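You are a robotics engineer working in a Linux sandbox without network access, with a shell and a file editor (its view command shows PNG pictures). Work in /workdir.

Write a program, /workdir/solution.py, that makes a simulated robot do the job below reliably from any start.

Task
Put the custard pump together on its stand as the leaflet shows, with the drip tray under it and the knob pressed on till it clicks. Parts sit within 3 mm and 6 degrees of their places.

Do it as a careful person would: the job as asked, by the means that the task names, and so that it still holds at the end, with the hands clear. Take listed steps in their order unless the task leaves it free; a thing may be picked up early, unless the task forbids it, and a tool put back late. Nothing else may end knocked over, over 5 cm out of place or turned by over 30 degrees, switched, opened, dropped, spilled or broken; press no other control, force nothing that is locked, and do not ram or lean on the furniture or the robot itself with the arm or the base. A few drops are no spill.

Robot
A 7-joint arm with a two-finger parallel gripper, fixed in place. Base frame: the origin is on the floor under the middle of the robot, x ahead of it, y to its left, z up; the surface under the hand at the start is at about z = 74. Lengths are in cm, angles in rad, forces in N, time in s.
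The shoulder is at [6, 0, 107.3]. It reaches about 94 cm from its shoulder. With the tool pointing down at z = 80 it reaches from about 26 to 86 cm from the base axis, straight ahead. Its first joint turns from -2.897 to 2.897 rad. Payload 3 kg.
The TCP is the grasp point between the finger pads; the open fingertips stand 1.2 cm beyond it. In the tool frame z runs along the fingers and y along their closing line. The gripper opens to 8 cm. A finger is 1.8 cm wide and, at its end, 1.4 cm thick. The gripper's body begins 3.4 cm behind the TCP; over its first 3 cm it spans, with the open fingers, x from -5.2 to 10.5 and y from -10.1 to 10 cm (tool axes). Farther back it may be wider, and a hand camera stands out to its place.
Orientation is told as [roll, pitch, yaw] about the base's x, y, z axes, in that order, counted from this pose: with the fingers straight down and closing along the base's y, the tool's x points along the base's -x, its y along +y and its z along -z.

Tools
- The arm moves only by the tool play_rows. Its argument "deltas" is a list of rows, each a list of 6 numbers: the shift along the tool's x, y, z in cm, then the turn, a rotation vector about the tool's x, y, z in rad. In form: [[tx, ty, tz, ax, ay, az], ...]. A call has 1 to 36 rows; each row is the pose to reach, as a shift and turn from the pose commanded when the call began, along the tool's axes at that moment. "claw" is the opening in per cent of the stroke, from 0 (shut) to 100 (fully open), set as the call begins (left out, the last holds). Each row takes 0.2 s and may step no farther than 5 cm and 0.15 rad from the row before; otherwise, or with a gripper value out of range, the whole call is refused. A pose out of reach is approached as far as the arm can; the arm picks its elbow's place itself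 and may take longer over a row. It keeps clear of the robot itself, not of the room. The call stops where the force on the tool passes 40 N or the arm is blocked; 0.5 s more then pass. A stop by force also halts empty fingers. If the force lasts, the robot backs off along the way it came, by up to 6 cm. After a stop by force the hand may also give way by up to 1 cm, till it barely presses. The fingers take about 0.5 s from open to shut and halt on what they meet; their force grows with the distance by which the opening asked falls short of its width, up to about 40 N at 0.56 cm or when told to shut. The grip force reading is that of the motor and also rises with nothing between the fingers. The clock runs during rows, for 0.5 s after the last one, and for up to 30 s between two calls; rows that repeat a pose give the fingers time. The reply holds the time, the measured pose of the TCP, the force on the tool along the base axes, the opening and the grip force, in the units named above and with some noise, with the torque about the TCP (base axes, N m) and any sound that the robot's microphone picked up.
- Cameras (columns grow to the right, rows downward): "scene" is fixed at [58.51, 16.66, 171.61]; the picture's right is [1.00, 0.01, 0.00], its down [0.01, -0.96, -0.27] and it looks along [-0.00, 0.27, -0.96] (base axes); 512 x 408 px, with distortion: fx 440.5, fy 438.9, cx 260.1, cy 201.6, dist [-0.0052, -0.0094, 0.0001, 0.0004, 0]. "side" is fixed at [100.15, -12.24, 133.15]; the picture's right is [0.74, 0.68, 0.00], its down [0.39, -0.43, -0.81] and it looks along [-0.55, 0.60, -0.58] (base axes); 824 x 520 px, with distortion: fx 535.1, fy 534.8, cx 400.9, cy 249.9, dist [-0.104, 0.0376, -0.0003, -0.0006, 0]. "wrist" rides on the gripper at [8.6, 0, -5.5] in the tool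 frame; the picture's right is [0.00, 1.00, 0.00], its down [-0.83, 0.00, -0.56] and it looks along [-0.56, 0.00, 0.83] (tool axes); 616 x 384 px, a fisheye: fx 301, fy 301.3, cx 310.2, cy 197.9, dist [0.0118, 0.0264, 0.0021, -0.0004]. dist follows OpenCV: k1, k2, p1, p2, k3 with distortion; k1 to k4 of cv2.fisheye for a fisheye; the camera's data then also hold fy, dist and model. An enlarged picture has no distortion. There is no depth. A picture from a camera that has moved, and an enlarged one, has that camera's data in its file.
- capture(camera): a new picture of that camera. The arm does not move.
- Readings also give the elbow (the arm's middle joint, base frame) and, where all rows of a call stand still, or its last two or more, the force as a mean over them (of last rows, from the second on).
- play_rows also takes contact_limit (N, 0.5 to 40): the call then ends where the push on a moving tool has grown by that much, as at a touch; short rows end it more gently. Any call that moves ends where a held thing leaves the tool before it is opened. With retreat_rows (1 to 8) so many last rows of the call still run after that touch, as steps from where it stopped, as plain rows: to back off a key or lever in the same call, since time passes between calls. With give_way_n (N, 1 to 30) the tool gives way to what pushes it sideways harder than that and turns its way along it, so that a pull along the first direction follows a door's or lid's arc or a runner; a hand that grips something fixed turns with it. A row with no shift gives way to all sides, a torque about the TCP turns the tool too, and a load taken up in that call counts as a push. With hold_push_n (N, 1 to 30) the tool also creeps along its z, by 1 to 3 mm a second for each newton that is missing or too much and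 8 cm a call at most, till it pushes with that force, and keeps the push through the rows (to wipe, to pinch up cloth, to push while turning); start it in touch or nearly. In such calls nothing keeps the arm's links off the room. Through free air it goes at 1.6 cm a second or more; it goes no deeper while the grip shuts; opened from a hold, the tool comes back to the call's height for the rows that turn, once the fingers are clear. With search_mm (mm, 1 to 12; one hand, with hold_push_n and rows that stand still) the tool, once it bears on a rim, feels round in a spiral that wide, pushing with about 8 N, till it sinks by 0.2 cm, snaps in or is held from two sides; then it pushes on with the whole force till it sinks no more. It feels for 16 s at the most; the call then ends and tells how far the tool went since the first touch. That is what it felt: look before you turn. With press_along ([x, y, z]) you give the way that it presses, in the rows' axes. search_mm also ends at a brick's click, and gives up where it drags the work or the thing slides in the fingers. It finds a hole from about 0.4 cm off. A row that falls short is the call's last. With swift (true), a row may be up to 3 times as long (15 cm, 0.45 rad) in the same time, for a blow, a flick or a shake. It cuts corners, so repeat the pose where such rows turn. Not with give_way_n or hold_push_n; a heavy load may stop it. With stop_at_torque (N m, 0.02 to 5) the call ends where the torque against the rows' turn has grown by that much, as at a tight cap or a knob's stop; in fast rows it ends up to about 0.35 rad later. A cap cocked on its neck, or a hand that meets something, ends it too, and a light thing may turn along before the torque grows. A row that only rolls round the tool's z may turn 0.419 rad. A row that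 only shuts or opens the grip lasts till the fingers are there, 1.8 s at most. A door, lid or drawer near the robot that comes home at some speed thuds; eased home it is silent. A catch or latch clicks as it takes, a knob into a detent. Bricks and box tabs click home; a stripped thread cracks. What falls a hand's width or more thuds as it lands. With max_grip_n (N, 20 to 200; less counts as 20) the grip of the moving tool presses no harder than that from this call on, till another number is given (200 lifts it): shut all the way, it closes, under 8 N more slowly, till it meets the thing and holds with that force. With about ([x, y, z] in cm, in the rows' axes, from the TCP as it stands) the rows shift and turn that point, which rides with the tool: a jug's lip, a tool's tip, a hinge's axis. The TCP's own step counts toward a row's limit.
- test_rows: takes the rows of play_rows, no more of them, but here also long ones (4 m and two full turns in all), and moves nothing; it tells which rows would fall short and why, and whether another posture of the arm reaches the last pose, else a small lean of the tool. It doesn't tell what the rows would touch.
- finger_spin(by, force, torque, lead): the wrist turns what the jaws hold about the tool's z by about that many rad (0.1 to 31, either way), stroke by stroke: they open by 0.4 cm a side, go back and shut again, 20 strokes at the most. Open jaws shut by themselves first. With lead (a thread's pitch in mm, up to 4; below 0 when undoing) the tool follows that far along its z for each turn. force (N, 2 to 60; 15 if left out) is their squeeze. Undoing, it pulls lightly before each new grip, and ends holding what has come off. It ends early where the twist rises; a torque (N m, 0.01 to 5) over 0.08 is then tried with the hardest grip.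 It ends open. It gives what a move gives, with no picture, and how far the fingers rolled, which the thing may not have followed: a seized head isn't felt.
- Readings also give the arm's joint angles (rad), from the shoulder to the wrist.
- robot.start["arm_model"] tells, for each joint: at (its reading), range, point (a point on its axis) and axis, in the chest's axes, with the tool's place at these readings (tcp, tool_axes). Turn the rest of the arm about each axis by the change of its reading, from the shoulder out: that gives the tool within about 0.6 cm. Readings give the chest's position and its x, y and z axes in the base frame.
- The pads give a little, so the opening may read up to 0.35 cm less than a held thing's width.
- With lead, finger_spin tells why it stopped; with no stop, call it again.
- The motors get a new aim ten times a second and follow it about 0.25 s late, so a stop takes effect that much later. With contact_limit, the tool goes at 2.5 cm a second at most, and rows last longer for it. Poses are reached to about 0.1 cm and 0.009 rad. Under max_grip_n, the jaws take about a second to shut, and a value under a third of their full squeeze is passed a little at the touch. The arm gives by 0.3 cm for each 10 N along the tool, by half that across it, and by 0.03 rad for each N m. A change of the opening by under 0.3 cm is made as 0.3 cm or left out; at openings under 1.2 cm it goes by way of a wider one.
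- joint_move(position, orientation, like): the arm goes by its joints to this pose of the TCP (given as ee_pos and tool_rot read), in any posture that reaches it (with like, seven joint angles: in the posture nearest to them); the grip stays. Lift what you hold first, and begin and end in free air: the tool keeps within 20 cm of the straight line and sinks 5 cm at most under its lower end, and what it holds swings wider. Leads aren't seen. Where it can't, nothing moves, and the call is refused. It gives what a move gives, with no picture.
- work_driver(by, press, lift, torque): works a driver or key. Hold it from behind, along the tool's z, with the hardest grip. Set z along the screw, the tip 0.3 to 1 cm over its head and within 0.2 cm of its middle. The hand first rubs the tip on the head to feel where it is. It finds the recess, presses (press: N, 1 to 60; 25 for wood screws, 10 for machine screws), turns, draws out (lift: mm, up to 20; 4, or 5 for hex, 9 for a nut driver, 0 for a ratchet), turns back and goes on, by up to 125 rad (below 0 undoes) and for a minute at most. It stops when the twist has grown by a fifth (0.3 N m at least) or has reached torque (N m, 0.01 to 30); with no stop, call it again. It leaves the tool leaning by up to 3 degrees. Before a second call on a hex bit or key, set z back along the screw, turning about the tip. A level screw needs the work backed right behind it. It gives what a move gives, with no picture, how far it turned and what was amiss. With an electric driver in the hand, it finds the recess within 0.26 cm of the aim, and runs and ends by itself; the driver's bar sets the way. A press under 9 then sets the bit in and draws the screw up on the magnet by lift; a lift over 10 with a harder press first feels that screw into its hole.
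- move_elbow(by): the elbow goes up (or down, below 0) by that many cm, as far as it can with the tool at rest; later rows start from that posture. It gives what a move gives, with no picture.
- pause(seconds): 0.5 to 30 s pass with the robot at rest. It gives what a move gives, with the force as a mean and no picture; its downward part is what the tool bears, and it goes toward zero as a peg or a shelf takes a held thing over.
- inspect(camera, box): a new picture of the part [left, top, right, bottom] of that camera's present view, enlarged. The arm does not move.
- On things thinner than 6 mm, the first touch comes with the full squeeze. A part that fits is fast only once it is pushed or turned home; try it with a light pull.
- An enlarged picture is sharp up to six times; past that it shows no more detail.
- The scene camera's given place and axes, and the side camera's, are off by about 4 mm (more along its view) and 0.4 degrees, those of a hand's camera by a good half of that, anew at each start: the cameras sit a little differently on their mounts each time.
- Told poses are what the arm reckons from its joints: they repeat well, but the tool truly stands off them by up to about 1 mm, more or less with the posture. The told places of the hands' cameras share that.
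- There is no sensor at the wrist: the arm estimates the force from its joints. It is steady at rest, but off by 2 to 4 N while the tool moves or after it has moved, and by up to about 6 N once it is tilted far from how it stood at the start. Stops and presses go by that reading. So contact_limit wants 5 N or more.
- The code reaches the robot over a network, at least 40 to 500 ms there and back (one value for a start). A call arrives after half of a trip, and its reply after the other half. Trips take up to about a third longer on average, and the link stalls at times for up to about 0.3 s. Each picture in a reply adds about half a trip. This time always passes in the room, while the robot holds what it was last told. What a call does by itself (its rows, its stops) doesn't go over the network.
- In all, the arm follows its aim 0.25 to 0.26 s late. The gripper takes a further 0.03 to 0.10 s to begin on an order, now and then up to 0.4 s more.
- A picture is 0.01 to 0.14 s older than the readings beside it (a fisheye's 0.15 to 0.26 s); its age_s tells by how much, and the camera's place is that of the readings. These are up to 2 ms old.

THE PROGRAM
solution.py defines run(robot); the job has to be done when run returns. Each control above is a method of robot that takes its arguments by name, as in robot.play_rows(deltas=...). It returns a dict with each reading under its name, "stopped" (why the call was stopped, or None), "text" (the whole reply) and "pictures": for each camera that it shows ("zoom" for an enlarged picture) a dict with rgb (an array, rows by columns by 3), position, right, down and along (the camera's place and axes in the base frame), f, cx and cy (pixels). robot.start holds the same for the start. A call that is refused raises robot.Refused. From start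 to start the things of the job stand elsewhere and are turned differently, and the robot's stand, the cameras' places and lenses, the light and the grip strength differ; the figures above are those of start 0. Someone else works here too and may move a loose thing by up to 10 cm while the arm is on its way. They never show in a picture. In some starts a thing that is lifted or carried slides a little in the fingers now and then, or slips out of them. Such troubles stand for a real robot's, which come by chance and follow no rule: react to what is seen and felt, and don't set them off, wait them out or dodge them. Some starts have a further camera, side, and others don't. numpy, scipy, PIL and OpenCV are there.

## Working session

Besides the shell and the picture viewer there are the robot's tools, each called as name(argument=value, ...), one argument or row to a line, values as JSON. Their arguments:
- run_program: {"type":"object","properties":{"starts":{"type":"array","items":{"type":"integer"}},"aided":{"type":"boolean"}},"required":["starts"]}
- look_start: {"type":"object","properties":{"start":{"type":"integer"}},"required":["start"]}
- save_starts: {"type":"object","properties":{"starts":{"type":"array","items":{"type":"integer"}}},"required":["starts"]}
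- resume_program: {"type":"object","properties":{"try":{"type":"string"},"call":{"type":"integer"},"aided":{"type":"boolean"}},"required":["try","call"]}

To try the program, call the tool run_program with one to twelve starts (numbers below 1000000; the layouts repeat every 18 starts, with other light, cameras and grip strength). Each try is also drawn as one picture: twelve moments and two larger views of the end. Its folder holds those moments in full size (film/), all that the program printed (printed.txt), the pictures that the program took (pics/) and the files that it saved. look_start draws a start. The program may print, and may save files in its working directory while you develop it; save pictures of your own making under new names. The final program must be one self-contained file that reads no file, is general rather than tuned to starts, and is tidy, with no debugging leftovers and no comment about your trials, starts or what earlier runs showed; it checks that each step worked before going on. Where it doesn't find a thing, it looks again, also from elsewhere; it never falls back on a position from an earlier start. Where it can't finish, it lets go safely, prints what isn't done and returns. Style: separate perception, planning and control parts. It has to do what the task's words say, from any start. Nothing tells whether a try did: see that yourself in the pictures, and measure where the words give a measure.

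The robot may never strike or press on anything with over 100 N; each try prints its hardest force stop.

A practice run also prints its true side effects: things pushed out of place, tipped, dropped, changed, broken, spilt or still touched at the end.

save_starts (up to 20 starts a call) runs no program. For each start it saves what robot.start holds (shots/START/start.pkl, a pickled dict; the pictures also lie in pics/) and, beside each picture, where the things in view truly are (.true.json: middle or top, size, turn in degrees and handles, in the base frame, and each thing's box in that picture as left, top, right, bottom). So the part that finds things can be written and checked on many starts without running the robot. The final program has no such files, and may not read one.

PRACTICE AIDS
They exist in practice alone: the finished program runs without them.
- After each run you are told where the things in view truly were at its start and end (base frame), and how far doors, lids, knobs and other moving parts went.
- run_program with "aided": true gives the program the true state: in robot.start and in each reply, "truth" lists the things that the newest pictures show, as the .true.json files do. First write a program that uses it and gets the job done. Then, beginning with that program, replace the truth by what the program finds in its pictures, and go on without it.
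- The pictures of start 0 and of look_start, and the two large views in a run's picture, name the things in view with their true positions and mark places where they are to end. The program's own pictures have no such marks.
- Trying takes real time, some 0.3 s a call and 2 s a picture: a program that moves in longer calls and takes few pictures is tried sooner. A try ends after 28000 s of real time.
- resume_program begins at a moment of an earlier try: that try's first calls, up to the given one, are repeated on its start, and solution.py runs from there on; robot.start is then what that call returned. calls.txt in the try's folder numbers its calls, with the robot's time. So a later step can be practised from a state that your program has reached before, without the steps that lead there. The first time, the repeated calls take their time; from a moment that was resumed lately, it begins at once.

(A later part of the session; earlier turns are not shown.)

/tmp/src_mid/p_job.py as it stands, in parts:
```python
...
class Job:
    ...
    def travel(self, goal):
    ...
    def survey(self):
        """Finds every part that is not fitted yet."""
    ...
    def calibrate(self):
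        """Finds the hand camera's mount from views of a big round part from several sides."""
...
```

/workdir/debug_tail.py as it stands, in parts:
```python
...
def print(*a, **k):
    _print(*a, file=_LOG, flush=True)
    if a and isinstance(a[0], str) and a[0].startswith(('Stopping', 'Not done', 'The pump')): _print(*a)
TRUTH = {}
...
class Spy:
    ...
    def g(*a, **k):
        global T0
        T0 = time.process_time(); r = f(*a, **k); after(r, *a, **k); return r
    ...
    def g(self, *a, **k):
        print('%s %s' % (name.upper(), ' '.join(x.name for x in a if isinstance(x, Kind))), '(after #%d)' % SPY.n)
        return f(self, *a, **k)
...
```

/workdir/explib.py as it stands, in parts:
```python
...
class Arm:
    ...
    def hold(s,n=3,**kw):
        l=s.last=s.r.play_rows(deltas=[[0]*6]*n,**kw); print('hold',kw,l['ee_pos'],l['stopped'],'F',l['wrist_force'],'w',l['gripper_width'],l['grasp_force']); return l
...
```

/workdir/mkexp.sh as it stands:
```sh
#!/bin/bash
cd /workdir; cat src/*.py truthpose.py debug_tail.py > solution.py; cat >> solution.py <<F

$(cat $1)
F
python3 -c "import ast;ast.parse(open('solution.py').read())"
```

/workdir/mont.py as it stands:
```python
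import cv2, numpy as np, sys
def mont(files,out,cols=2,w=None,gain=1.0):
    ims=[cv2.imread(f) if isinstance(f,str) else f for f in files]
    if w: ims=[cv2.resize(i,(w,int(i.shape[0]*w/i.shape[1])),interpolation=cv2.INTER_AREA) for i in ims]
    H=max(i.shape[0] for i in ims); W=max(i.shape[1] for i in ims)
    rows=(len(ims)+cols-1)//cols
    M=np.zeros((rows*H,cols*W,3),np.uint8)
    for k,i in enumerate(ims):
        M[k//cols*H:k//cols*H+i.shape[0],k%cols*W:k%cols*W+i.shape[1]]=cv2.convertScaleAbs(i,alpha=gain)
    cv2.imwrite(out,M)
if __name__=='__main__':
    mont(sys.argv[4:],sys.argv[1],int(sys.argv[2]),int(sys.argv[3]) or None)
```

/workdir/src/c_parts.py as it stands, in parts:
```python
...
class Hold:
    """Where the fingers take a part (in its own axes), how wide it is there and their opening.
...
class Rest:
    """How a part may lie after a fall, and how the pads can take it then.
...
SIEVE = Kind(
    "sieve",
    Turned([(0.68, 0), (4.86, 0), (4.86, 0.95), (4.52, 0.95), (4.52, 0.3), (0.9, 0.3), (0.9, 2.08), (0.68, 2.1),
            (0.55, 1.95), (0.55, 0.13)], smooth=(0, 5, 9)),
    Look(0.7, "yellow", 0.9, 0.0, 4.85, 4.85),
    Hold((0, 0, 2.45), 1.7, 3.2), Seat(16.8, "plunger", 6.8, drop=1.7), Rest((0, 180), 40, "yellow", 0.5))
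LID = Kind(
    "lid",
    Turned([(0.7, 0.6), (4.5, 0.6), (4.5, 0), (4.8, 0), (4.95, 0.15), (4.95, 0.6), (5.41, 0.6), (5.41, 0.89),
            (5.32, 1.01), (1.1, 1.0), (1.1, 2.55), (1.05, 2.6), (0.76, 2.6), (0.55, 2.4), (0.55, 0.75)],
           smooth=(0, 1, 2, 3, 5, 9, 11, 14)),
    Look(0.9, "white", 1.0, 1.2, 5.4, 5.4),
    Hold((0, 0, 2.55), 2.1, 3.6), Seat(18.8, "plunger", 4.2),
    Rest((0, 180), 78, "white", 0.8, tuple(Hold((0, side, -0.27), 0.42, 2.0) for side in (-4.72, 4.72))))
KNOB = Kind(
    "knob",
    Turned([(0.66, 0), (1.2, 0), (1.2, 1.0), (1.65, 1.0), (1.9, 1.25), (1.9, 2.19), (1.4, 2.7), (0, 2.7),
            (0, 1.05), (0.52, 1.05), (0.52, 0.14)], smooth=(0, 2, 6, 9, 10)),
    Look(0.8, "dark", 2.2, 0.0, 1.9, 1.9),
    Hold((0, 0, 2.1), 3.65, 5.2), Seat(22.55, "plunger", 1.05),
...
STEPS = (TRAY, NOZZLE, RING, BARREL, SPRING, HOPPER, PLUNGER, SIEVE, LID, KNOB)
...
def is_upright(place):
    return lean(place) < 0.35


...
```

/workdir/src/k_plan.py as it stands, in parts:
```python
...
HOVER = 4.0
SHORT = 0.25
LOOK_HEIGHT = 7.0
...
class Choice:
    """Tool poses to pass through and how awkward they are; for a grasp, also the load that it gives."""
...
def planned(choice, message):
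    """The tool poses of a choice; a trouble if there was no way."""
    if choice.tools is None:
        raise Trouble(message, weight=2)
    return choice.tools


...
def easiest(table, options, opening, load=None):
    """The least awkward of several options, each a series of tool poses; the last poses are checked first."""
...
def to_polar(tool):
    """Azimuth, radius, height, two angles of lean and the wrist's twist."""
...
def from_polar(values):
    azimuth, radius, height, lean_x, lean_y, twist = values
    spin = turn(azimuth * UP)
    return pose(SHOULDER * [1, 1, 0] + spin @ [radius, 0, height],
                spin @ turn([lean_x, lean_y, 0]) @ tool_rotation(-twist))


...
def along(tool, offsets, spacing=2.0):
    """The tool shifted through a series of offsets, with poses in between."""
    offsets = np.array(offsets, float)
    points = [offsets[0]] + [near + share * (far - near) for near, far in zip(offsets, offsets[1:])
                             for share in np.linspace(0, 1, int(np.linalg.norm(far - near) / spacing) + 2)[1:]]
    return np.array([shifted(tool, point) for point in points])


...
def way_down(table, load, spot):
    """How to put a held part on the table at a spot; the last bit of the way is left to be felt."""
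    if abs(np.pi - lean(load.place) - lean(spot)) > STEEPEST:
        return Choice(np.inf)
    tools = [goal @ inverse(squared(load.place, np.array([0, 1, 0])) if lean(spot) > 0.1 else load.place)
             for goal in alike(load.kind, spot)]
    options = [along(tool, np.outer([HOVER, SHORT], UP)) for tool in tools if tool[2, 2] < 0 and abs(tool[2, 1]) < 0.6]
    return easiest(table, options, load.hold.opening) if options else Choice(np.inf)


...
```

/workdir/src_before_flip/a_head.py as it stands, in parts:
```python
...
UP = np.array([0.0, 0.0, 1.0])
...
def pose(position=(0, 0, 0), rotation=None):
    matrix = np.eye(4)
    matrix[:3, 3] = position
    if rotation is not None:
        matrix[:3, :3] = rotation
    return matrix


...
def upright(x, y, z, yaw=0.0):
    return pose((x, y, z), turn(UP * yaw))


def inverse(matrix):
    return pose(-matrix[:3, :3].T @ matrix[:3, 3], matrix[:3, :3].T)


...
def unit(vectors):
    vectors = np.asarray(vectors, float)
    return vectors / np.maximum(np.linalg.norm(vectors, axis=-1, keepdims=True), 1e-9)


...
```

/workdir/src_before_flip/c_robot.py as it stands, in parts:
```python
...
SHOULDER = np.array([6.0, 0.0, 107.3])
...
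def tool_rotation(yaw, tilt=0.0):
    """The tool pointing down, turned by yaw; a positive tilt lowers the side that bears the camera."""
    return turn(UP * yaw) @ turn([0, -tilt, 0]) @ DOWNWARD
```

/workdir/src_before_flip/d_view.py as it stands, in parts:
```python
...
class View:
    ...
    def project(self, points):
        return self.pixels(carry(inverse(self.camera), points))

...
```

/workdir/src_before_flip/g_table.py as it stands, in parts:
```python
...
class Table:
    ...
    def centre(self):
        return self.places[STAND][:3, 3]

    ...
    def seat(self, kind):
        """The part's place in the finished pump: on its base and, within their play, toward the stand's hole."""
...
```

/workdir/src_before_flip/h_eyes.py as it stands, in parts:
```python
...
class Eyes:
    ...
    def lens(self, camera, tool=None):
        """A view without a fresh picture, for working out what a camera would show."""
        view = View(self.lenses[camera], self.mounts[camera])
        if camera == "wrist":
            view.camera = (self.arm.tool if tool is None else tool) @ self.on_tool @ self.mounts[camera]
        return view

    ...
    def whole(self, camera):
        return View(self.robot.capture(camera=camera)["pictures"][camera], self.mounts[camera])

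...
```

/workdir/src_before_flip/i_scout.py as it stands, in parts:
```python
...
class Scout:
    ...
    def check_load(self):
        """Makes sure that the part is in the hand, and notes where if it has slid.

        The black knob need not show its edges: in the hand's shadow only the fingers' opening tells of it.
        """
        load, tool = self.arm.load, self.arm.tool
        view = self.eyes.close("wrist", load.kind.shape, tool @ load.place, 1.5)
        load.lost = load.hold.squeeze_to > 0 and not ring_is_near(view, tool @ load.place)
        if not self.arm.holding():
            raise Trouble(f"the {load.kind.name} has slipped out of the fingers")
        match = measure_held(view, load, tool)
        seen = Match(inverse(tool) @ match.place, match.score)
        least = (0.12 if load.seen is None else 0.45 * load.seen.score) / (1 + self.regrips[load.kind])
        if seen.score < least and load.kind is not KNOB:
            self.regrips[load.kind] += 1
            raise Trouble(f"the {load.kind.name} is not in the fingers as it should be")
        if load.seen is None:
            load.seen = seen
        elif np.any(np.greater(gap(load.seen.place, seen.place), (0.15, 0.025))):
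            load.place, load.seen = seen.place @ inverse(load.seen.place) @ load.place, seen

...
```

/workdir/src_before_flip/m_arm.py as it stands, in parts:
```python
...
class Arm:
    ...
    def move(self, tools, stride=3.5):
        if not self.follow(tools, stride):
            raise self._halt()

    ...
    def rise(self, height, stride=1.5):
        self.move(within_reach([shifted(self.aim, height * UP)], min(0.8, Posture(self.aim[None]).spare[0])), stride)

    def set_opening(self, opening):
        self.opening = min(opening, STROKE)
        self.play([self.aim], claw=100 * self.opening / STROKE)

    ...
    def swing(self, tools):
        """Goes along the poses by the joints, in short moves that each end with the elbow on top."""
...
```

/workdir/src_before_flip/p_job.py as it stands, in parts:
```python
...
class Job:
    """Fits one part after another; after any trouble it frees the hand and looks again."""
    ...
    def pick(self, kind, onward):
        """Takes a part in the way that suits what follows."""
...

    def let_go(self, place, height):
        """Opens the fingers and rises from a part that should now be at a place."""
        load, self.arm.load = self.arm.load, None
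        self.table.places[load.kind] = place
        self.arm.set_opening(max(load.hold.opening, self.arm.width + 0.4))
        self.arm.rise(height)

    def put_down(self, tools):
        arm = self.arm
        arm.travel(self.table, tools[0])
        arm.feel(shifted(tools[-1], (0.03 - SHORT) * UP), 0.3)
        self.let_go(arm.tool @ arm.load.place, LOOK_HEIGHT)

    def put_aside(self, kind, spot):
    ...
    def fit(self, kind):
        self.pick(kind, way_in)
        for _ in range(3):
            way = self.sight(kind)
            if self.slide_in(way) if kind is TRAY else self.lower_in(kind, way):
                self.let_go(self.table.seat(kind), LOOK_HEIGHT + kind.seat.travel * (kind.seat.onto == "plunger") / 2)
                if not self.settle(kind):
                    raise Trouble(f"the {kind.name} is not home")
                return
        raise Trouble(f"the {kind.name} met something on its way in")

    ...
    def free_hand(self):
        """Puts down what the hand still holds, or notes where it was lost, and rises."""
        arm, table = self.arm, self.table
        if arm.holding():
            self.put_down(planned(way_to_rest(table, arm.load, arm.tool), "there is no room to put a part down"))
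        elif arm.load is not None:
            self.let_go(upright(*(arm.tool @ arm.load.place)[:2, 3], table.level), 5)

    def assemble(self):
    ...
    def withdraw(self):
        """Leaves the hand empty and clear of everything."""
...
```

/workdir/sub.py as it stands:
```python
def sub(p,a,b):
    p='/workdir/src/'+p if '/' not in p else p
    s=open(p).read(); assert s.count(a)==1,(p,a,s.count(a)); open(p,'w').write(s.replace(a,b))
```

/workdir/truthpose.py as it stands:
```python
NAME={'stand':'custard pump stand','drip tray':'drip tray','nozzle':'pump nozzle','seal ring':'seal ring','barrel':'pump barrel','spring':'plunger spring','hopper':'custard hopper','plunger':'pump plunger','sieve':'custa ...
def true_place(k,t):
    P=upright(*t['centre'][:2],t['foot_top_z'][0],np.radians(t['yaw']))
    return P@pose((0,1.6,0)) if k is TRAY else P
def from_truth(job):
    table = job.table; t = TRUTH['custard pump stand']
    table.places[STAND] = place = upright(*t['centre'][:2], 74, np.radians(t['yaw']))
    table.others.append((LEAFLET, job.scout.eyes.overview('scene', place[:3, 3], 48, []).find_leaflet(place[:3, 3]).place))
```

```bash
cd /workdir; python3 - <<'E'
from sub import sub
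sub('c_parts.py','Rest((0, 180), 78, "white", 0.8, tuple(Hold((0, side, -0.27), 0.42, 2.0)','Rest((0, 180), 72, "white", 0.8, tuple(Hold((0, side, -0.27), 0.3, 2.0)')
sub('k_plan.py','''    """How to put a held part on the table at a spot; the last bit of the way is left to be felt."""
''','''    """How to put a held part on the table at a spot; the last bit of the way is left to be felt.

    A lid on its edge falls toward the fingers, so they come and go along their length.
    """
''')
sub('k_plan.py','''    options = [along(tool, np.outer([HOVER, SHORT], UP)) for tool in tools if tool[2, 2] < 0 and abs(tool[2, 1]) < 0.6]
''','''    on_edge = load.kind is LID and not is_upright(spot)
    options = [along(tool, [-LOOK_HEIGHT * tool[:3, 2] if on_edge else HOVER * UP, SHORT * UP])
               for tool in tools if tool[2, 2] < 0 and abs(tool[2, 1]) < 0.6]
''')
sub('p_job.py','''    def let_go(self, place, height):
        """Opens the fingers and rises from a part that should now be at a place."""
        load, self.arm.load = self.arm.load, None
        self.table.places[load.kind] = place
        self.arm.set_opening(max(load.hold.opening, self.arm.width + 0.4))
        self.arm.rise(height)
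''','''    def let_go(self, place):
        """Opens the fingers round a part that should now be at a place."""
        load, self.arm.load = self.arm.load, None
        self.table.places[load.kind] = place
        self.arm.set_opening(max(load.hold.opening, self.arm.width + 0.4))
''')
sub('p_job.py','''        self.let_go(arm.tool @ arm.load.place, LOOK_HEIGHT)
''','''        self.let_go(arm.tool @ arm.load.place)
        arm.move(tools[:1], 1.0)
        arm.rise(LOOK_HEIGHT - HOVER)
''')
sub('p_job.py','''                self.let_go(self.table.seat(kind), LOOK_HEIGHT + kind.seat.travel * (kind.seat.onto == "plunger") / 2)
''','''                self.let_go(self.table.seat(kind))
                self.arm.rise(LOOK_HEIGHT + kind.seat.travel * (kind.seat.onto == "plunger") / 2)
''')
sub('p_job.py','''            self.let_go(upright(*(arm.tool @ arm.load.place)[:2, 3], table.level), 5)
''','''            self.let_go(upright(*(arm.tool @ arm.load.place)[:2, 3], table.level))
            arm.rise(5)
''')
E
cat > exp_flip4.py <<'E'
def invert(job, kind, at):
    arm, table = job.arm, job.table
    job.pick(kind, lambda rest, load: Choice(60 * (1 + inverse(load.place)[2, 0] * -1)))
    tools = planned(easiest(table, [[pose(np.r_[at, 85.3], tool_rotation(y, 1.24))] for y in np.arange(24) * np.pi / 12], 4, arm.load), 'x')
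    arm.travel(table, tools[0]); table.places[kind] = upright(*at, 74); arm.load = None; arm.set_opening(5); arm.robot.pause(seconds=1); arm.rise(8)
def _run(robot):
    job = Job(robot); table = job.table; arm = job.arm; scout = job.scout
    arm.rise(5)
    from_truth(job)
    for k in STEPS[:8]:
        table.places[k] = table.seat(k); table.fitted.append(k)
    t = TRUTH['hopper lid']; table.places[LID] = upright(*t['centre'][:2], 74)
    scout.survey(LID)
    c = table.centre(); u = unit((SHOULDER - c) * [1, 1, 0]); v = np.cross(UP, u)
    table.ground = cv2.convexHull(np.vstack([table.ground, np.float32([(c + 15 * u + 20 * v)[:2]])]))[:, 0]
    if t['tilt'] < 90:
        scout.calibrate(); invert(job, LID, table.places[LID][:2, 3] - 3 * u[:2])
    else: scout.calibrated = True
    scout.find_stand = lambda: None
    job.handled = LID
    try: job.assemble()
    except (Impasse, *job.troubles) as reason: print(f"Stopping: {reason}.")
    job.withdraw(); print('The pump', [k.name for k in table.fitted[7:]])
E
./mkexp.sh exp_flip4.py; for s in 85 88 92 94; do n=$(wc -l < runs/042_start$s/calls.txt); echo $s $(grep inspect runs/042_start$s/calls.txt | tail -11 | head -1); done
```

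```text
85 223 416.7 s inspect
88 220 395.4 s inspect
92 239 409.1 s inspect
94 229 435.2 s inspect
```

resume_program(
  try="037_start83",
  call=392,
  aided=true,
)

```text
start 83: the program ran to its end; ended at 738 s after 5 calls; force stops 0; side effects: none; picture: runs/054_start83/film.png
truly, at the start (base frame, cm): custard pump stand middle [53.4, 35.1, 77.8], turned -49.0 degrees; drip tray middle [42.7, 22.3, 74.9], turned -170.0 degrees; pump nozzle middle [74.5, 21.8, 76.4], turned -16.0 degrees; seal ring middle [51.9, 5.4, 74.4], turned 144.0 degrees; pump barrel middle [56.6, 9.7, 76.6], turned 7.0 degrees; plunger spring middle [62.5, 14.6, 75.3], turned 110.0 degrees; custard hopper middle [43.3, 45.7, 77.6], turned -43.0 degrees; pump plunger middle [71.3, 26.3, 80.1], turned -35.0 degrees; custard sieve middle [36.3, 61.7, 75.0], turned -101.0 degrees; hopper lid middle [24.2, 41.5, 75.3], turned -153.0 degrees; plunger knob middle [64.6, 5.5, 75.3], turned -139.0 degrees
truly, at the end (base frame, cm): 
KeyError: 'custard pump stand'
```

resume_program(
  try="042_start95",
  call=225,
  aided=true,
)

```text
start 95: the program ran to its end; ended at 498 s after 37 calls; force stops 0; side effects: none; picture: runs/055_start95/film.png
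truly, at the start (base frame, cm): custard pump stand middle [63.6, 35.3, 77.8], turned -45.0 degrees; drip tray middle [62.8, 8.4, 74.9], turned 40.0 degrees; pump nozzle middle [70.2, 24.5, 76.4], turned -136.0 degrees; seal ring middle [76.5, 8.9, 74.4], turned 7.0 degrees; pump barrel middle [68.5, 13.9, 76.6], turned -47.0 degrees; plunger spring middle [54.6, 19.4, 75.3], turned -117.0 degrees; custard hopper middle [52.5, 51.3, 77.6], turned 114.0 degrees; pump plunger middle [81.0, 28.8, 80.1], turned -33.0 degrees; custard sieve middle [34.0, 43.3, 75.0], turned 7.0 degrees; hopper lid middle [43.7, 30.1, 75.3], turned -73.0 degrees; plunger knob middle [73.7, 17.0, 75.3], turned -72.0 degrees
truly, at the end (base frame, cm): custard pump stand middle [63.6, 35.3, 77.8], turned -45.0 degrees; drip tray middle [61.1, 32.8, 76.4], turned -45.0 degrees; custard hopper middle [62.2, 33.9, 89.8], turned 99.0 degrees; pump plunger middle [62.3, 33.9, 92.0], turned -31.0 degrees; custard sieve middle [62.2, 33.9, 91.9], turned -29.0 degrees; hopper lid middle [43.7, 30.1, 75.3], turned -73.0 degrees; plunger knob middle [73.7, 17.0, 75.3], turned -72.0 degrees; pump parts holder middle [78.6, 30.3, 75.1], turned -33.0 degrees; custard pump leaflet middle [83.2, 51.1, 87.3], turned -37.0 degrees
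cv2.error: OpenCV(4.12.0) /io/opencv/modules/imgproc/src/imgwarp.cpp:1703: error: (-215:Assertion failed) !_map1.empty() in function 'remap'
```

```bash
cd /workdir; for d in $(ls -d runs/* | tail -2); do echo $d; grep -a "^Looking\|^Stopping\|^PUT_ASIDE\|^FIT\|HOME\|fallen\|MISSING\|preparation (\|held lid\|Error" $d/log.txt | cut -c1-130 | head -24; done
```

```text
runs/054_start83
KeyError: 'custard pump stand'
runs/055_start95
   fallen lid 0.44 lead [43.7 30.1 74. ] err [-0.06 -0.03  0.  ] tilt 0.0/0 cpu 13
```

```bash
cd /workdir; tail -32 runs/055_start95/log.txt | cut -c1-150; cat src/d_view.py src/e_fit.py
```

```text
  #30 joint[0]  t494 [62.18, 33.87, 101.85] F[0.9, 1.1, 0.0] w3.17/0 q3=0.03 
  #31 inspect wrist
  #32 joint[0]  t498 [62.25, 33.88, 101.82] F[0.3, 2.0, -2.2] w3.17/0 q3=0.05 
  #33 inspect wrist
Traceback (most recent call last):
  File "solution.py", line 2682, in run
    try: _run(SPY)
         ~~~~^^^^^
  File "solution.py", line 2702, in _run
    scout.calibrate(); invert(job, LID, table.places[LID][:2, 3] - 3 * u[:2])
    ~~~~~~~~~~~~~~~^^
  File "solution.py", line 2611, in g
    return f(self, *a, **k)
  File "solution.py", line 1589, in calibrate
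    self.eyes.mounts["wrist"], place, disagreement = calibrate(views, kind.shape, places[1:], table.level)
                                                     ~~~~~~~~~^^^^^^^^^^^^^^^^^^^^^^^^^^^^^^^^^^^^^^^^^^^^
  File "solution.py", line 2605, in g
    T0 = time.process_time(); r = f(*a, **k); after(r, *a, **k); return r
                                  ~^^^^^^^^^
  File "solution.py", line 876, in calibrate
    edges = [tracing.nearest_edges(place, reach) for tracing, place in zip(tracings, places)]
             ~~~~~~~~~~~~~~~~~~~~~^^^^^^^^^^^^^^
  File "solution.py", line 765, in nearest_edges
    colours = np.mean([sample(soft, lines + side * beside) for side in (-2, -1, 0, 1, 2)], axis=0)
                       ~~~~~~^^^^^^^^^^^^^^^^^^^^^^^^^^^^^
  File "solution.py", line 710, in sample
    return cv2.remap(image, pixels[..., 0], pixels[..., 1], cv2.INTER_LINEAR, borderMode=cv2.BORDER_REPLICATE)
           ~~~~~~~~~^^^^^^^^^^^^^^^^^^^^^^^^^^^^^^^^^^^^^^^^^^^^^^^^^^^^^^^^^^^^^^^^^^^^^^^^^^^^^^^^^^^^^^^^^^
cv2.error: OpenCV(4.12.0) /io/opencv/modules/imgproc/src/imgwarp.cpp:1703: error: (-215:Assertion failed) !_map1.empty() in function 'remap'


real time 64 cpu 25


# ======================================================================================
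# Perception: pictures and fitting shapes to their edges
# ======================================================================================

class View:
    """A picture with its camera.

    `mount` corrects the told camera pose, in the camera's axes; `screens` is a shape that hides what is behind it;
    `heed`, if set, tells for each pixel how far edges next to it count.
    """

    def __init__(self, picture, mount=None):
        self.rgb = np.ascontiguousarray(picture["rgb"][..., :3])
        self.size = np.array(self.rgb.shape[1::-1])
        self.gain = float(np.clip(130 / (np.percentile(self.rgb[::8, ::8], 70) + 1), 1, 3))
        axes = np.column_stack([picture[name] for name in ("right", "down", "along")])
        self.told = pose(picture["position"], Rotation.from_matrix(axes).as_matrix())
        self.camera = self.told if mount is None else self.told @ mount
        self.focal = np.array([picture["f"], picture.get("fy", picture["f"])])
        self.middle = np.array([picture["cx"], picture["cy"]])
        self.lens = picture.get("model")
        self.dist = picture.get("dist")
        self.screens = self.heed = None
        self._slopes = {}

    @property
    def eye(self):
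        return self.camera[:3, 3]

    def pixels(self, local):
        """Pixels of points given in the camera's axes."""
        flat = local[..., :2] / np.maximum(local[..., 2:], 1e-3)
        squared = np.sum(flat ** 2, axis=-1, keepdims=True)
        if self.lens == "fisheye":
            angle = np.arctan(np.sqrt(squared))
            bent = angle * (1 + sum(k * angle ** (2 * n + 2) for n, k in enumerate(self.dist)))
            flat = flat * bent / np.maximum(np.sqrt(squared), 1e-9)
        elif self.lens:
            k1, k2, p1, p2, k3 = self.dist
            squared = np.minimum(squared, 1.5)
            skew = np.array([p2, p1])
            flat = (flat * (1 + squared * (k1 + squared * (k2 + squared * k3)) + 2 * (flat @ skew)[..., None])
                    + skew * squared)
        return flat * self.focal + self.middle

    def project(self, points):
        return self.pixels(carry(inverse(self.camera), points))

    def shows(self, pixels, margin=2):
        return np.all((pixels >= margin) & (pixels <= self.size - 1 - margin), axis=-1)

    def scale(self, point):
        """Pixels per cm at a point."""
        return self.focal[0] / max(carry(inverse(self.camera), point)[2], 1.0)

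    def softened(self, blur):
        """The picture blurred and, where it is dim, brightened."""
        return cv2.GaussianBlur(np.float32(self.rgb) * self.gain, (0, 0), blur)

    def slopes(self, blur):
        """The colour gradient's second moments (xx, xy, yy) at each pixel."""
        blur = max(0.8, round(blur * 2) / 2)
        if blur not in self._slopes:
            soft = self.softened(blur)
            across = cv2.Sobel(soft, -1, 1, 0, scale=blur * 2.5 / 8)
            down = cv2.Sobel(soft, -1, 0, 1, scale=blur * 2.5 / 8)
            self._slopes[blur] = np.dstack([(across * across).mean(axis=2), (across * down).mean(axis=2),
                                            (down * down).mean(axis=2)])
            if self.heed is not None:
                self._slopes[blur] *= np.minimum(4 * cv2.GaussianBlur(self.heed, (0, 0), blur + 2), 1)[..., None] ** 2
        return self._slopes[blur]


def sample(image, pixels):
    """Image values at fractional pixels, given as a 2-D array of pairs."""
    pixels = np.float32(pixels)
    return cv2.remap(image, pixels[..., 0], pixels[..., 1], cv2.INTER_LINEAR, borderMode=cv2.BORDER_REPLICATE)


def hidden(points, eye, shape, depth=14.0):
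    """Which points the shape hides from the eye."""
    steps = np.concatenate([np.arange(0.06, 1.0, 0.05), np.arange(1.0, depth, 0.12)])
    return shape.contains(points[:, None] + unit(eye - points)[:, None] * steps[:, None]).any(axis=1)


class Tracing:
    """The edges of a shape that one view shows, at a supposed pose; `share` is their part of those that face it."""

    def __init__(self, view, shape, place, count=260):
        self.view = view
        eye = carry(inverse(place), view.eye)
        finest = 2.0 / view.scale(place[:3, 3])
        spacing = max(len(skeleton(shape)) * 0.35 / count, finest)
        for _ in range(2):
            points, directions = shape.edges(eye, spacing)
            facing = ~hidden(points, eye, shape)
            shown = facing & view.shows(view.project(carry(place, points)), 4)
            if view.screens is not None and shown.any():
                shown[shown] = ~hidden(carry(place, points[shown]), view.eye, view.screens, 25.0)
            self.points, self.directions = points[shown], directions[shown]
            self.share = shown.sum() / max(facing.sum(), 1)
            if len(self.points) > 0.6 * count or spacing < 1.3 * finest:
                break
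            spacing = max(spacing * max(len(self.points) / count, 0.15), finest)

    def pixels(self, place):
        return self.view.project(carry(place, self.points))

    def normals(self, place):
        along = unit(self.view.project(carry(place, self.points + 0.01 * self.directions)) - self.pixels(place))
        return along[:, ::-1] * [1, -1]

    def agreement(self, place, others, blur):
        """For each of the other poses, the mean sign of a matching edge under the traced points."""
        if not len(self.points):
            return np.zeros(len(others))
        across, down = np.float32(self.normals(place)).T
        to_camera = inverse(self.view.camera) @ others
        local = self.points @ to_camera[:, :3, :3].transpose(0, 2, 1) + to_camera[:, None, :3, 3]
        xx, xy, yy = np.moveaxis(sample(self.view.slopes(blur), self.view.pixels(local)), -1, 0)
        strength = np.sqrt(xx + yy + 1e-6)
        aligned = (xx * across ** 2 + 2 * xy * across * down + yy * down ** 2) / strength ** 2
        return np.mean((aligned ** 4 - 0.27) * strength / (strength + 12), axis=1)

    def nearest_edges(self, place, reach):
        """Pixels, normals and weights of the best edge within reach of each traced point."""
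        pixels, normals = self.pixels(place), self.normals(place)
        steps = np.arange(-np.ceil(reach) - 2, np.ceil(reach) + 2.1, 0.5)
        lines = pixels[:, None] + steps[:, None] * normals[:, None]
        soft = self.view.softened(0.7)
        beside = normals[:, None, ::-1] * [1, -1]
        colours = np.mean([sample(soft, lines + side * beside) for side in (-2, -1, 0, 1, 2)], axis=0)
        slope = np.sqrt(np.mean((colours[:, 4:] - colours[:, :-4]) ** 2, axis=2))
        before, here, after = slope[:, :-2], slope[:, 1:-1], slope[:, 2:]
        steps = steps[3:-3]
        merit = np.where((here >= before) & (here > after), np.sqrt(here), 0) * np.exp(-(steps / reach) ** 2)
        best = (np.arange(len(pixels)), merit.argmax(axis=1))
        curve = np.minimum(before[best] - 2 * here[best] + after[best], -1e-6)
        offset = steps[best[1]] + np.clip(0.25 * (before[best] - after[best]) / curve, -0.5, 0.5)
        strength = np.where(merit[best] > 0, np.maximum(here[best] - 1.5, 0), 0)
        return pixels + offset[:, None] * normals, normals, strength / (strength + 6)


@dataclass
class Match:
    place: np.ndarray
    score: float


def nudged(place, frame, motion):
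    """The pose after a small shift and turn (six numbers) in the axes of `frame`."""
    return frame @ pose(motion[:3], turn(motion[3:])) @ inverse(frame) @ place


def edge_pull(tracing, edges, place, frame, reach):
    """The normal equations of the small motion that brings traced points onto the edges found for them."""
    found, normals, weights = edges
    pixels = tracing.pixels(place)
    errors = np.sum((pixels - found) * normals, axis=1)
    slopes = np.array([np.sum((tracing.pixels(nudged(place, frame, 1e-4 * motion)) - pixels) * normals, axis=1) / 1e-4
                       for motion in np.eye(6)])
    weighted = slopes * weights * 25 / len(pixels) / ((0.4 * reach) ** 2 + errors ** 2)
    return weighted @ slopes.T, -weighted @ errors


def polish(views, shape, start, slack, frame, reach=6.0):
    """Slides a shape onto the pictures' edges. `slack` is the spread allowed to each of its six motions."""
    slack, place, tracings = np.maximum(slack, 1e-6), start, []
    for stage, span in enumerate(np.maximum(reach * 0.62 ** np.arange(6), 2.0)):
        if stage % 2 == 0:
            tracings = [tracing for view in views if len((tracing := Tracing(view, shape, place)).points) >= 12]
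        if not tracings:
            return Match(place, 0.0)
        edges = [tracing.nearest_edges(place, span) for tracing in tracings]
        for _ in range(3):
            stiffness, pull = map(sum, zip(*(edge_pull(*pair, place, frame, span) for pair in zip(tracings, edges))))
            moved = inverse(frame) @ place @ inverse(start) @ frame
            strain = np.clip(np.r_[moved[:3, 3], turn_vector(moved)] / slack, -30, 30)
            step = np.linalg.solve(stiffness * np.outer(slack, slack) + np.eye(6), pull * slack - strain)
            place = nudged(place, frame, step * slack)
    scores = [tracing.agreement(place, place[None], np.clip(tracing.view.scale(place[:3, 3]) / 40, 1.0, 2.0))[0]
              for tracing in tracings]
    return Match(place, float(sum(scores) / len(views)))


def ranked(matches):
    return sorted(matches, key=lambda match: -match.score)


def best_of(matches):
    return ranked(matches)[0]


def scan(views, shape, guesses, directions, span, keep=3, lifts=(0,), pitch=None):
    """Tries each guess on a grid of shifts along two directions, at each of the lifts.

    Gives the best poses and the grid's step in pixels.
    """
    scale = views[0].scale(guesses[0][:3, 3])
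    count = int(span / pitch + 0.5 if pitch else np.clip(span * scale / 1.5, 2, 18 if len(guesses) < 4 else 9))
    steps = np.linspace(-span, span, 2 * count + 1)
    shifts = np.array(list(itertools.product(steps, steps, lifts))) @ np.vstack([directions, UP])
    step = span / count * scale
    found = []
    for guess in guesses:
        others = np.repeat(guess[None], len(shifts), axis=0)
        others[:, :3, 3] += shifts
        scores = sum(Tracing(view, shape, guess, 140 // len(views)).agreement(guess, others, max(0.6 * step, 1.0))
                     for view in views)
        for _ in range(2):
            best = scores.argmax()
            found.append(Match(others[best].copy(), float(scores[best])))
            scores[np.linalg.norm(shifts - shifts[best], axis=1) < 2.5 * span / count] = -1
    return ranked(found)[:keep], step


def locate(view, shape, guesses, span, slack):
    """The best pose of a shape near the guesses, which may be off by `span` along the table."""
    found, step = scan([view], shape, guesses, np.eye(3)[:2], span)
    return best_of(polish([view], shape, match.place, slack, pose(middle_of(shape, match.place)), 2 + 1.5 * step)
                   for match in found)


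def spun(place, turns):
    return [place @ upright(0, 0, 0, 2 * np.pi * index / turns) for index in range(turns)]


def calibrate(views, shape, places, level):
    """The hand camera's mount and the true pose of a round thing, from its views from several sides.

    The last number tells by how much the views still disagree.
    """
    start = pose([*np.median([place[:2, 3] for place in places], axis=0), level], places[0][:3, :3])
    spread = np.r_[np.full(3, 0.25), np.full(3, 0.004), 2.0, 2.0, 0.08, 0.004, np.full(3 * len(views), 0.035)]

    def unpack(values):
        return (pose(values[:3], turn(values[3:6])),
                [shifted(start, values[6:9] + wobble) for wobble in values[10:].reshape(-1, 3)])

    values = np.zeros(len(spread))
    for reach in (5.0, 3.0, 2.0, 2.0):
        tracings = [Tracing(view, shape, place) for view, place in zip(views, places)]
        edges = [tracing.nearest_edges(place, reach) for tracing, place in zip(tracings, places)]

        def residuals(scaled):
            correction, spots = unpack(scaled * spread)
            errors = [scaled]
            for tracing, (found, normals, weights), spot in zip(tracings, edges, spots):
                points = tracing.points * (1 + scaled[9] * spread[9])
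                local = carry(inverse(tracing.view.told @ correction) @ spot, points)
                error = np.sum((tracing.view.pixels(local) - found) * normals, axis=1)
                errors.append(0.3 * weights * np.arcsinh(error / 0.7))
            return np.concatenate(errors)

        values = least_squares(residuals, values, max_nfev=30).x
        mount, places = unpack(values * spread)
        for view in views:
            view.camera = view.told @ mount
    return mount, shifted(start, (values * spread)[6:9]), np.abs((values * spread)[10:]).max()
```

```bash
cd /workdir; python3 - <<'E'
s=open('exp_flip4.py').read()
s=s[:s.index('def _run')]+'''def _run(robot):
    global calibrate
    job = Job(robot); table = job.table; arm = job.arm; scout = job.scout
    arm.rise(max(108 - arm.aim[2, 3], 1)); a, r, h, *rest = to_polar(arm.aim); arm.swing([from_polar([a - 0.7, 34, 108, 0, 0, 0])]); scout.eyes.whole('scene')
    from_truth(job)
    for k in STEPS[:8]:
        table.places[k] = table.seat(k); table.fitted.append(k)
    t = TRUTH['hopper lid']; table.places[LID] = upright(*t['centre'][:2], 74)
    scout.survey(LID)
    c = table.centre(); u = unit((SHOULDER - c) * [1, 1, 0]); v = np.cross(UP, u)
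    table.ground = cv2.convexHull(np.vstack([table.ground, np.float32([(c + 15 * u + 20 * v)[:2], (c + 10 * u - 25 * v)[:2]])]))[:, 0]
    cal = calibrate; calibrate = lambda v, s, p, l: cal(v, s, p, l + 2.6 * (t['tilt'] > 90))
    del table.places[SIEVE]; scout.calibrate(); table.places[SIEVE] = table.seat(SIEVE)
    if t['tilt'] < 90: invert(job, LID, table.places[LID][:2, 3] - 3 * u[:2])
    scout.find_stand = lambda: None
    job.handled = LID
    try: job.assemble()
    except (Impasse, *job.troubles) as reason: print(f"Stopping: {reason}.")
    job.withdraw(); print('The pump', [k.name for k in table.fitted[7:]])
'''
open('exp_flip4.py','w').write(s)
E
./mkexp.sh exp_flip4.py
```

```text
(no output)
```

resume_program(
  try="037_start83",
  call=392,
  aided=true,
)

```text
start 83: the program ran to its end; ended at 745 s after 8 calls; force stops 0; side effects: none; picture: runs/056_start83/film.png
truly, at the start (base frame, cm): custard pump stand middle [53.4, 35.1, 77.8], turned -49.0 degrees; drip tray middle [42.7, 22.3, 74.9], turned -170.0 degrees; pump nozzle middle [74.5, 21.8, 76.4], turned -16.0 degrees; seal ring middle [51.9, 5.4, 74.4], turned 144.0 degrees; pump barrel middle [56.6, 9.7, 76.6], turned 7.0 degrees; plunger spring middle [62.5, 14.6, 75.3], turned 110.0 degrees; custard hopper middle [43.3, 45.7, 77.6], turned -43.0 degrees; pump plunger middle [71.3, 26.3, 80.1], turned -35.0 degrees; custard sieve middle [36.3, 61.7, 75.0], turned -101.0 degrees; hopper lid middle [24.2, 41.5, 75.3], turned -153.0 degrees; plunger knob middle [64.6, 5.5, 75.3], turned -139.0 degrees
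truly, at the end (base frame, cm): 
KeyError: 'custard pump stand'
```

resume_program(
  try="042_start95",
  call=225,
  aided=true,
)

```text
start 95: the program ran to its end; ended at 519 s after 51 calls; force stops 0; side effects: none; picture: runs/057_start95/film.png
truly, at the start (base frame, cm): custard pump stand middle [63.6, 35.3, 77.8], turned -45.0 degrees; drip tray middle [62.8, 8.4, 74.9], turned 40.0 degrees; pump nozzle middle [70.2, 24.5, 76.4], turned -136.0 degrees; seal ring middle [76.5, 8.9, 74.4], turned 7.0 degrees; pump barrel middle [68.5, 13.9, 76.6], turned -47.0 degrees; plunger spring middle [54.6, 19.4, 75.3], turned -117.0 degrees; custard hopper middle [52.5, 51.3, 77.6], turned 114.0 degrees; pump plunger middle [81.0, 28.8, 80.1], turned -33.0 degrees; custard sieve middle [34.0, 43.3, 75.0], turned 7.0 degrees; hopper lid middle [43.7, 30.1, 75.3], turned -73.0 degrees; plunger knob middle [73.7, 17.0, 75.3], turned -72.0 degrees
truly, at the end (base frame, cm): custard pump stand middle [63.6, 35.3, 77.8], turned -45.0 degrees; drip tray middle [61.1, 32.8, 76.4], turned -45.0 degrees; pump nozzle middle [62.3, 33.9, 81.4], turned -90.0 degrees; custard hopper middle [62.2, 33.9, 89.8], turned 99.0 degrees; pump plunger middle [62.3, 33.9, 92.0], turned -31.0 degrees; custard sieve middle [62.2, 33.9, 91.9], turned -29.0 degrees; hopper lid middle [43.7, 30.0, 75.3], turned -69.0 degrees; plunger knob middle [73.7, 17.0, 75.3], turned -72.0 degrees; pump parts holder middle [78.6, 30.3, 75.1], turned -33.0 degrees; custard pump leaflet middle [83.2, 51.1, 87.3], turned -37.0 degrees
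<run_path>.Trouble: the lid has slipped out of the fingers
```

resume_program(
  try="042_start88",
  call=220,
  aided=true,
)

```text
start 88: the program ran to its end; ended at 817 s after 192 calls; force stops 0; side effects: none; picture: runs/058_start88/film.png
truly, at the start (base frame, cm): custard pump stand middle [55.8, 52.2, 77.8], turned -44.0 degrees; drip tray middle [49.3, 30.7, 74.9], turned 162.0 degrees; pump nozzle middle [64.8, 24.5, 76.4], turned 177.0 degrees; seal ring middle [55.5, 19.4, 74.4], turned 119.0 degrees; pump barrel middle [62.9, 17.7, 76.6], turned 133.0 degrees; plunger spring middle [67.2, 32.6, 75.3], turned 1.0 degrees; custard hopper middle [39.1, 62.1, 77.6], turned -75.0 degrees; pump plunger middle [70.6, 40.0, 80.1], turned -65.0 degrees; custard sieve middle [23.6, 57.2, 75.0], turned 132.0 degrees; hopper lid middle [30.5, 44.0, 75.3], turned -119.0 degrees; plunger knob middle [83.5, 39.3, 75.3], turned -98.0 degrees; tartlet middle [70.3, 8.8, 75.5], turned 135.0 degrees; tartlet middle [76.2, 14.7, 75.5], turned -175.0 degrees; pump parts holder middle [69.4, 42.5, 75.1], turned -65.0 degrees; narrow tray middle [79.2, 17.7, 74.4], turned -45.0 degrees
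truly, at the end (base frame, cm): custard pump stand middle [55.8, 52.2, 77.8], turned -44.0 degrees; drip tray middle [53.3, 49.6, 76.4], turned -44.0 degrees; seal ring middle [54.4, 50.8, 82.0], turned 153.0 degrees; pump barrel middle [54.4, 50.8, 85.0], turned 163.0 degrees; custard hopper middle [54.4, 50.8, 89.8], turned -90.0 degrees; pump plunger middle [54.4, 50.8, 92.0], turned -43.0 degrees; custard sieve middle [54.4, 50.7, 91.9], turned 104.0 degrees; hopper lid middle [54.4, 50.8, 94.1], turned 179.0 degrees; plunger knob middle [54.4, 50.8, 97.9], turned -83.0 degrees; custard pump leaflet middle [70.0, 69.4, 87.3], turned -40.0 degrees; pump parts holder middle [69.4, 42.5, 75.1], turned -65.0 degrees
truly, parts that move: pink tart box inner wall turns from 90 (shut) to 0 (open) degrees: -0 at the start, -0 to -0 on the way, -0 at the end; pink tart box left front ear turns from 90 (shut) to 0 (open) degrees: -0 at the start, -0 to -0 on the way, -0 at the end
The pump ['sieve', 'lid', 'knob']
```

```bash
cd /workdir; for d in $(ls -d runs/* | tail -3); do echo $d; grep -a "^Looking\|^Stopping\|^PUT_ASIDE\|^FIT\|HOME\|fallen\|MISSING\|preparation (\|held lid\|Error" $d/log.txt | cut -c1-125 | head -18; done
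```

```text
runs/056_start83
KeyError: 'custard pump stand'
runs/057_start95
   fallen lid 0.46 lead [43.7 30.1 74. ] err [-0.05 -0.04  0.  ] tilt 0.0/0 cpu 13
   held lid 0.51/0.00 slid [ 0.03 -0.   -0.01] turn [-0.13  0.1  -0.02] err [ 0.05 -0.01  0.06] tilt 0.1/0 nom err [ 0.04 -0.
runs/058_start88
   fallen lid 0.35 lead [30.5 44.  74. ] err [0.14 0.13 0.  ] tilt 0.0/0 cpu 13
   held lid 0.50/0.00 slid [ 0.02  0.01 -0.02] turn [-0.    0.11  0.  ] err [-0.   -0.12 -0.02] tilt 0.1/0 nom err [ 0.   -0.
   fallen lid 0.47 lead [33.4 49.7 74. ] err [ 0.98  2.89 -0.34] tilt 179.9/159 cpu 14
   preparation ('lid', array([33.9, 49.1, 78.9]), 72) cpu 6.2
PUT_ASIDE lid (after #73)
   held lid 0.07/0.00 slid [-0.04 -0.01 -0.01] turn [ 0.02 -0.08 -0.01] err [ 0.31 -0.72 -0.27] tilt 179.8/178 nom err [ 0.32
Looking again: the lid is not in the fingers as it should be.
   fallen lid 0.45 lead [35.1 42.  74. ] err [ 0.21 -0.01 -0.31] tilt 177.7/173 cpu 13
   preparation ('lid', array([35.9, 41.1, 78.9]), 72) cpu 6.2
PUT_ASIDE lid (after #104)
   held lid 0.26/0.00 slid [ 0.06 -0.   -0.11] turn [0.36 0.05 0.05] err [-0.04 -0.07 -0.18] tilt 177.3/172 nom err [-0.07 -0
   held lid 0.25/0.26 slid [-0.12  0.    0.01] turn [-0.    0.32 -0.  ] err [-0.13  0.16  0.01] tilt 72.6/74 nom err [-0.2   
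   fallen lid 0.55 lead [37.2 40.6 74. ] err [-0.01 -0.05 -0.04] tilt 0.0/0 cpu 15
FIT lid (after #143)
   held lid 0.47/0.00 slid [-0.03 -0.01 -0.01] turn [ 0.15  0.17 -0.  ] err [ 0.01 -0.01 -0.08] tilt 0.2/0 nom err [-0.02 -0.
   held lid 0.36/0.47 slid [-0.    0.01 -0.01] turn [-0.   -0.09 -0.  ] err [ 0.02 -0.02 -0.13] tilt 0.4/0 nom err [-0.   -0.
   HOME True lid [54.3, 50.7, 94.1] [92.8, 95.4] 0
FIT knob (after #164)
```

```bash
cd /workdir; tail -12 runs/056_start83/log.txt | cut -c1-140; python3 mont.py /tmp/m.png 2 500 $(ls runs/056_start83/pics/*scene.png | tail -1) $(ls runs/058_start88/fit_*held_lid.jpg | sed -n 2,4p)
```

```text
  File "solution.py", line 2682, in run
    try: _run(SPY)
         ~~~~^^^^^
  File "solution.py", line 2695, in _run
    from_truth(job)
    ~~~~~~~~~~^^^^^
  File "solution.py", line 2540, in from_truth
    table = job.table; t = TRUTH['custard pump stand']
                           ~~~~~^^^^^^^^^^^^^^^^^^^^^^
KeyError: 'custard pump stand'

real time 4 cpu 1
```

View /tmp/m.png

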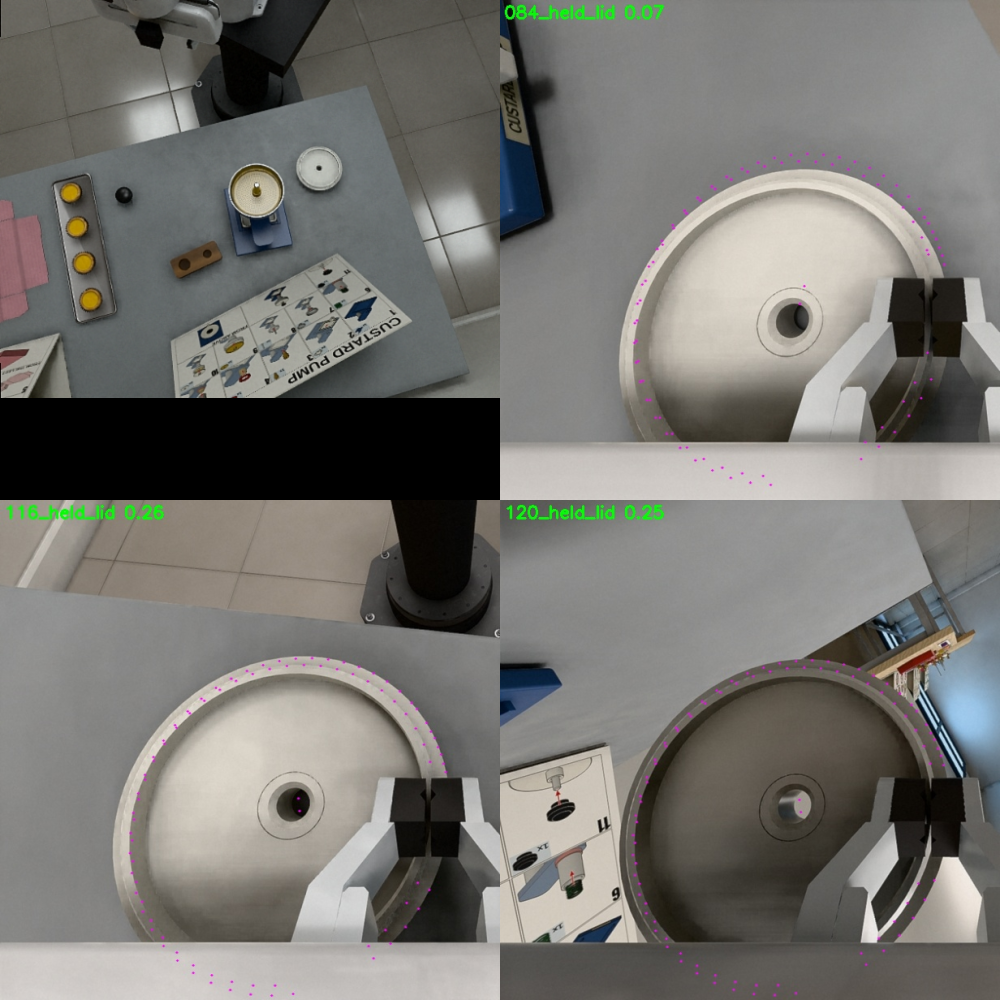

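```bash
cd /workdir; python3 - <<'E'
from sub import sub
sub('i_scout.py','''        The black knob need not show its edges: in the hand's shadow only the fingers' opening tells of it.
''','''        Only the fingers' opening tells of the black knob in the hand's shadow, and of a lid that hangs by its skirt.
''')
sub('i_scout.py','''        if seen.score < least and load.kind is not KNOB:
''','''        only_felt = load.kind is KNOB or (load.kind is LID and load.hold.point != LID.hold.point)
        if seen.score < least and not only_felt:
''')
sub('/workdir/exp_flip4.py','''    from_truth(job)
''','''    TRUTH.setdefault('custard pump stand', dict(centre=[53.4, 35.1, 77.8], yaw=-49, tilt=0, foot_top_z=[74, 81]))
    if 'hopper lid' not in TRUTH:
        v = scout.eyes.lens('scene'); g = np.array([(x, y, 76) for x in np.arange(10, 70, .5) for y in np.arange(20, 80, .5)])
        TRUTH['hopper lid'] = dict(centre=g[np.linalg.norm(v.project(g) - np.array([319, 168]) * v.size[0] / 500, axis=1).argmin()], tilt=180, yaw=0, foot_top_z=[74, 76])
    from_truth(job)
''')
E
./mkexp.sh exp_flip4.py
```

```text
(no output)
```

resume_program(
  try="037_start83",
  call=392,
  aided=true,
)

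```text
start 83: the program ran to its end; ended at 1281 s after 250 calls; force stops 5, the hardest at 64 N; side effects: cp knob is still touched; picture: runs/059_start83/film.png
truly, at the start (base frame, cm): custard pump stand middle [53.4, 35.1, 77.8], turned -49.0 degrees; drip tray middle [42.7, 22.3, 74.9], turned -170.0 degrees; pump nozzle middle [74.5, 21.8, 76.4], turned -16.0 degrees; seal ring middle [51.9, 5.4, 74.4], turned 144.0 degrees; pump barrel middle [56.6, 9.7, 76.6], turned 7.0 degrees; plunger spring middle [62.5, 14.6, 75.3], turned 110.0 degrees; custard hopper middle [43.3, 45.7, 77.6], turned -43.0 degrees; pump plunger middle [71.3, 26.3, 80.1], turned -35.0 degrees; custard sieve middle [36.3, 61.7, 75.0], turned -101.0 degrees; hopper lid middle [24.2, 41.5, 75.3], turned -153.0 degrees; plunger knob middle [64.6, 5.5, 75.3], turned -139.0 degrees
truly, at the end (base frame, cm): custard pump stand middle [53.4, 35.1, 77.8], turned -49.0 degrees; drip tray middle [50.7, 32.9, 76.4], turned -49.0 degrees; seal ring middle [51.9, 33.8, 82.0], turned 159.0 degrees; pump barrel middle [51.5, 34.4, 85.4], turned 24.0 degrees; plunger spring middle [51.5, 34.3, 85.2], turned 148.0 degrees; custard hopper middle [50.7, 35.5, 90.0], turned -56.0 degrees; pump plunger middle [40.8, 45.6, 79.6], turned 27.0 degrees; hopper lid middle [40.7, 45.6, 78.8], turned -148.0 degrees; plunger knob middle [40.8, 45.7, 85.6], turned -57.0 degrees; custard pump leaflet middle [74.6, 51.7, 87.3], turned -33.0 degrees; pump parts holder middle [69.0, 27.9, 75.1], turned -35.0 degrees
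truly, parts that move: pink tart box inner wall turns from 90 (shut) to 0 (open) degrees: -0 at the start, -0 to -0 on the way, -0 at the end; pink tart box wall top turns from 90 (shut) to 0 (open) degrees: -0 at the start, -0 to -0 on the way, -0 at the end
Stopping: the arm stopped on its way (stopped in row 3: the force on the tool passed its limit at 57 N (the readings are from after the stop); the commanded pose is now the measured one).
The pump []
```

resume_program(
  try="042_start85",
  call=223,
  aided=true,
)

```text
start 85: the program ran to its end; ended at 991 s after 251 calls; force stops 0; side effects: none; picture: runs/060_start85/film.png
truly, at the start (base frame, cm): custard pump stand middle [66.0, 32.5, 77.8], turned -40.0 degrees; drip tray middle [63.0, 10.4, 74.9], turned 15.0 degrees; pump nozzle middle [85.7, 27.7, 76.4], turned -125.0 degrees; seal ring middle [85.1, 8.8, 74.4], turned 25.0 degrees; pump barrel middle [76.1, 12.8, 76.6], turned 105.0 degrees; plunger spring middle [72.3, 1.5, 75.3], turned -107.0 degrees; custard hopper middle [55.6, 42.6, 77.6], turned -50.0 degrees; pump plunger middle [79.9, 22.0, 80.1], turned -46.0 degrees; custard sieve middle [49.0, 55.6, 75.0], turned -119.0 degrees; hopper lid middle [37.5, 32.9, 75.3], turned -56.0 degrees; plunger knob middle [51.0, 24.6, 75.3], turned 149.0 degrees
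truly, at the end (base frame, cm): custard pump stand middle [66.0, 32.5, 77.8], turned -40.0 degrees; drip tray middle [63.7, 29.9, 76.4], turned -40.0 degrees; seal ring middle [64.7, 31.0, 82.0], turned 139.0 degrees; pump barrel middle [64.7, 30.9, 85.0], turned 106.0 degrees; custard hopper middle [64.7, 30.9, 89.8], turned -66.0 degrees; pump plunger middle [64.7, 30.9, 92.0], turned -29.0 degrees; custard sieve middle [64.8, 30.9, 91.9], turned -132.0 degrees; hopper lid middle [64.8, 31.0, 94.1], turned -39.0 degrees; plunger knob middle [64.7, 30.9, 98.0], turned 150.0 degrees; pump parts holder middle [78.0, 24.0, 75.1], turned -46.0 degrees; custard pump leaflet middle [84.3, 50.5, 87.3], turned -39.0 degrees
The pump ['sieve', 'lid', 'knob']
```

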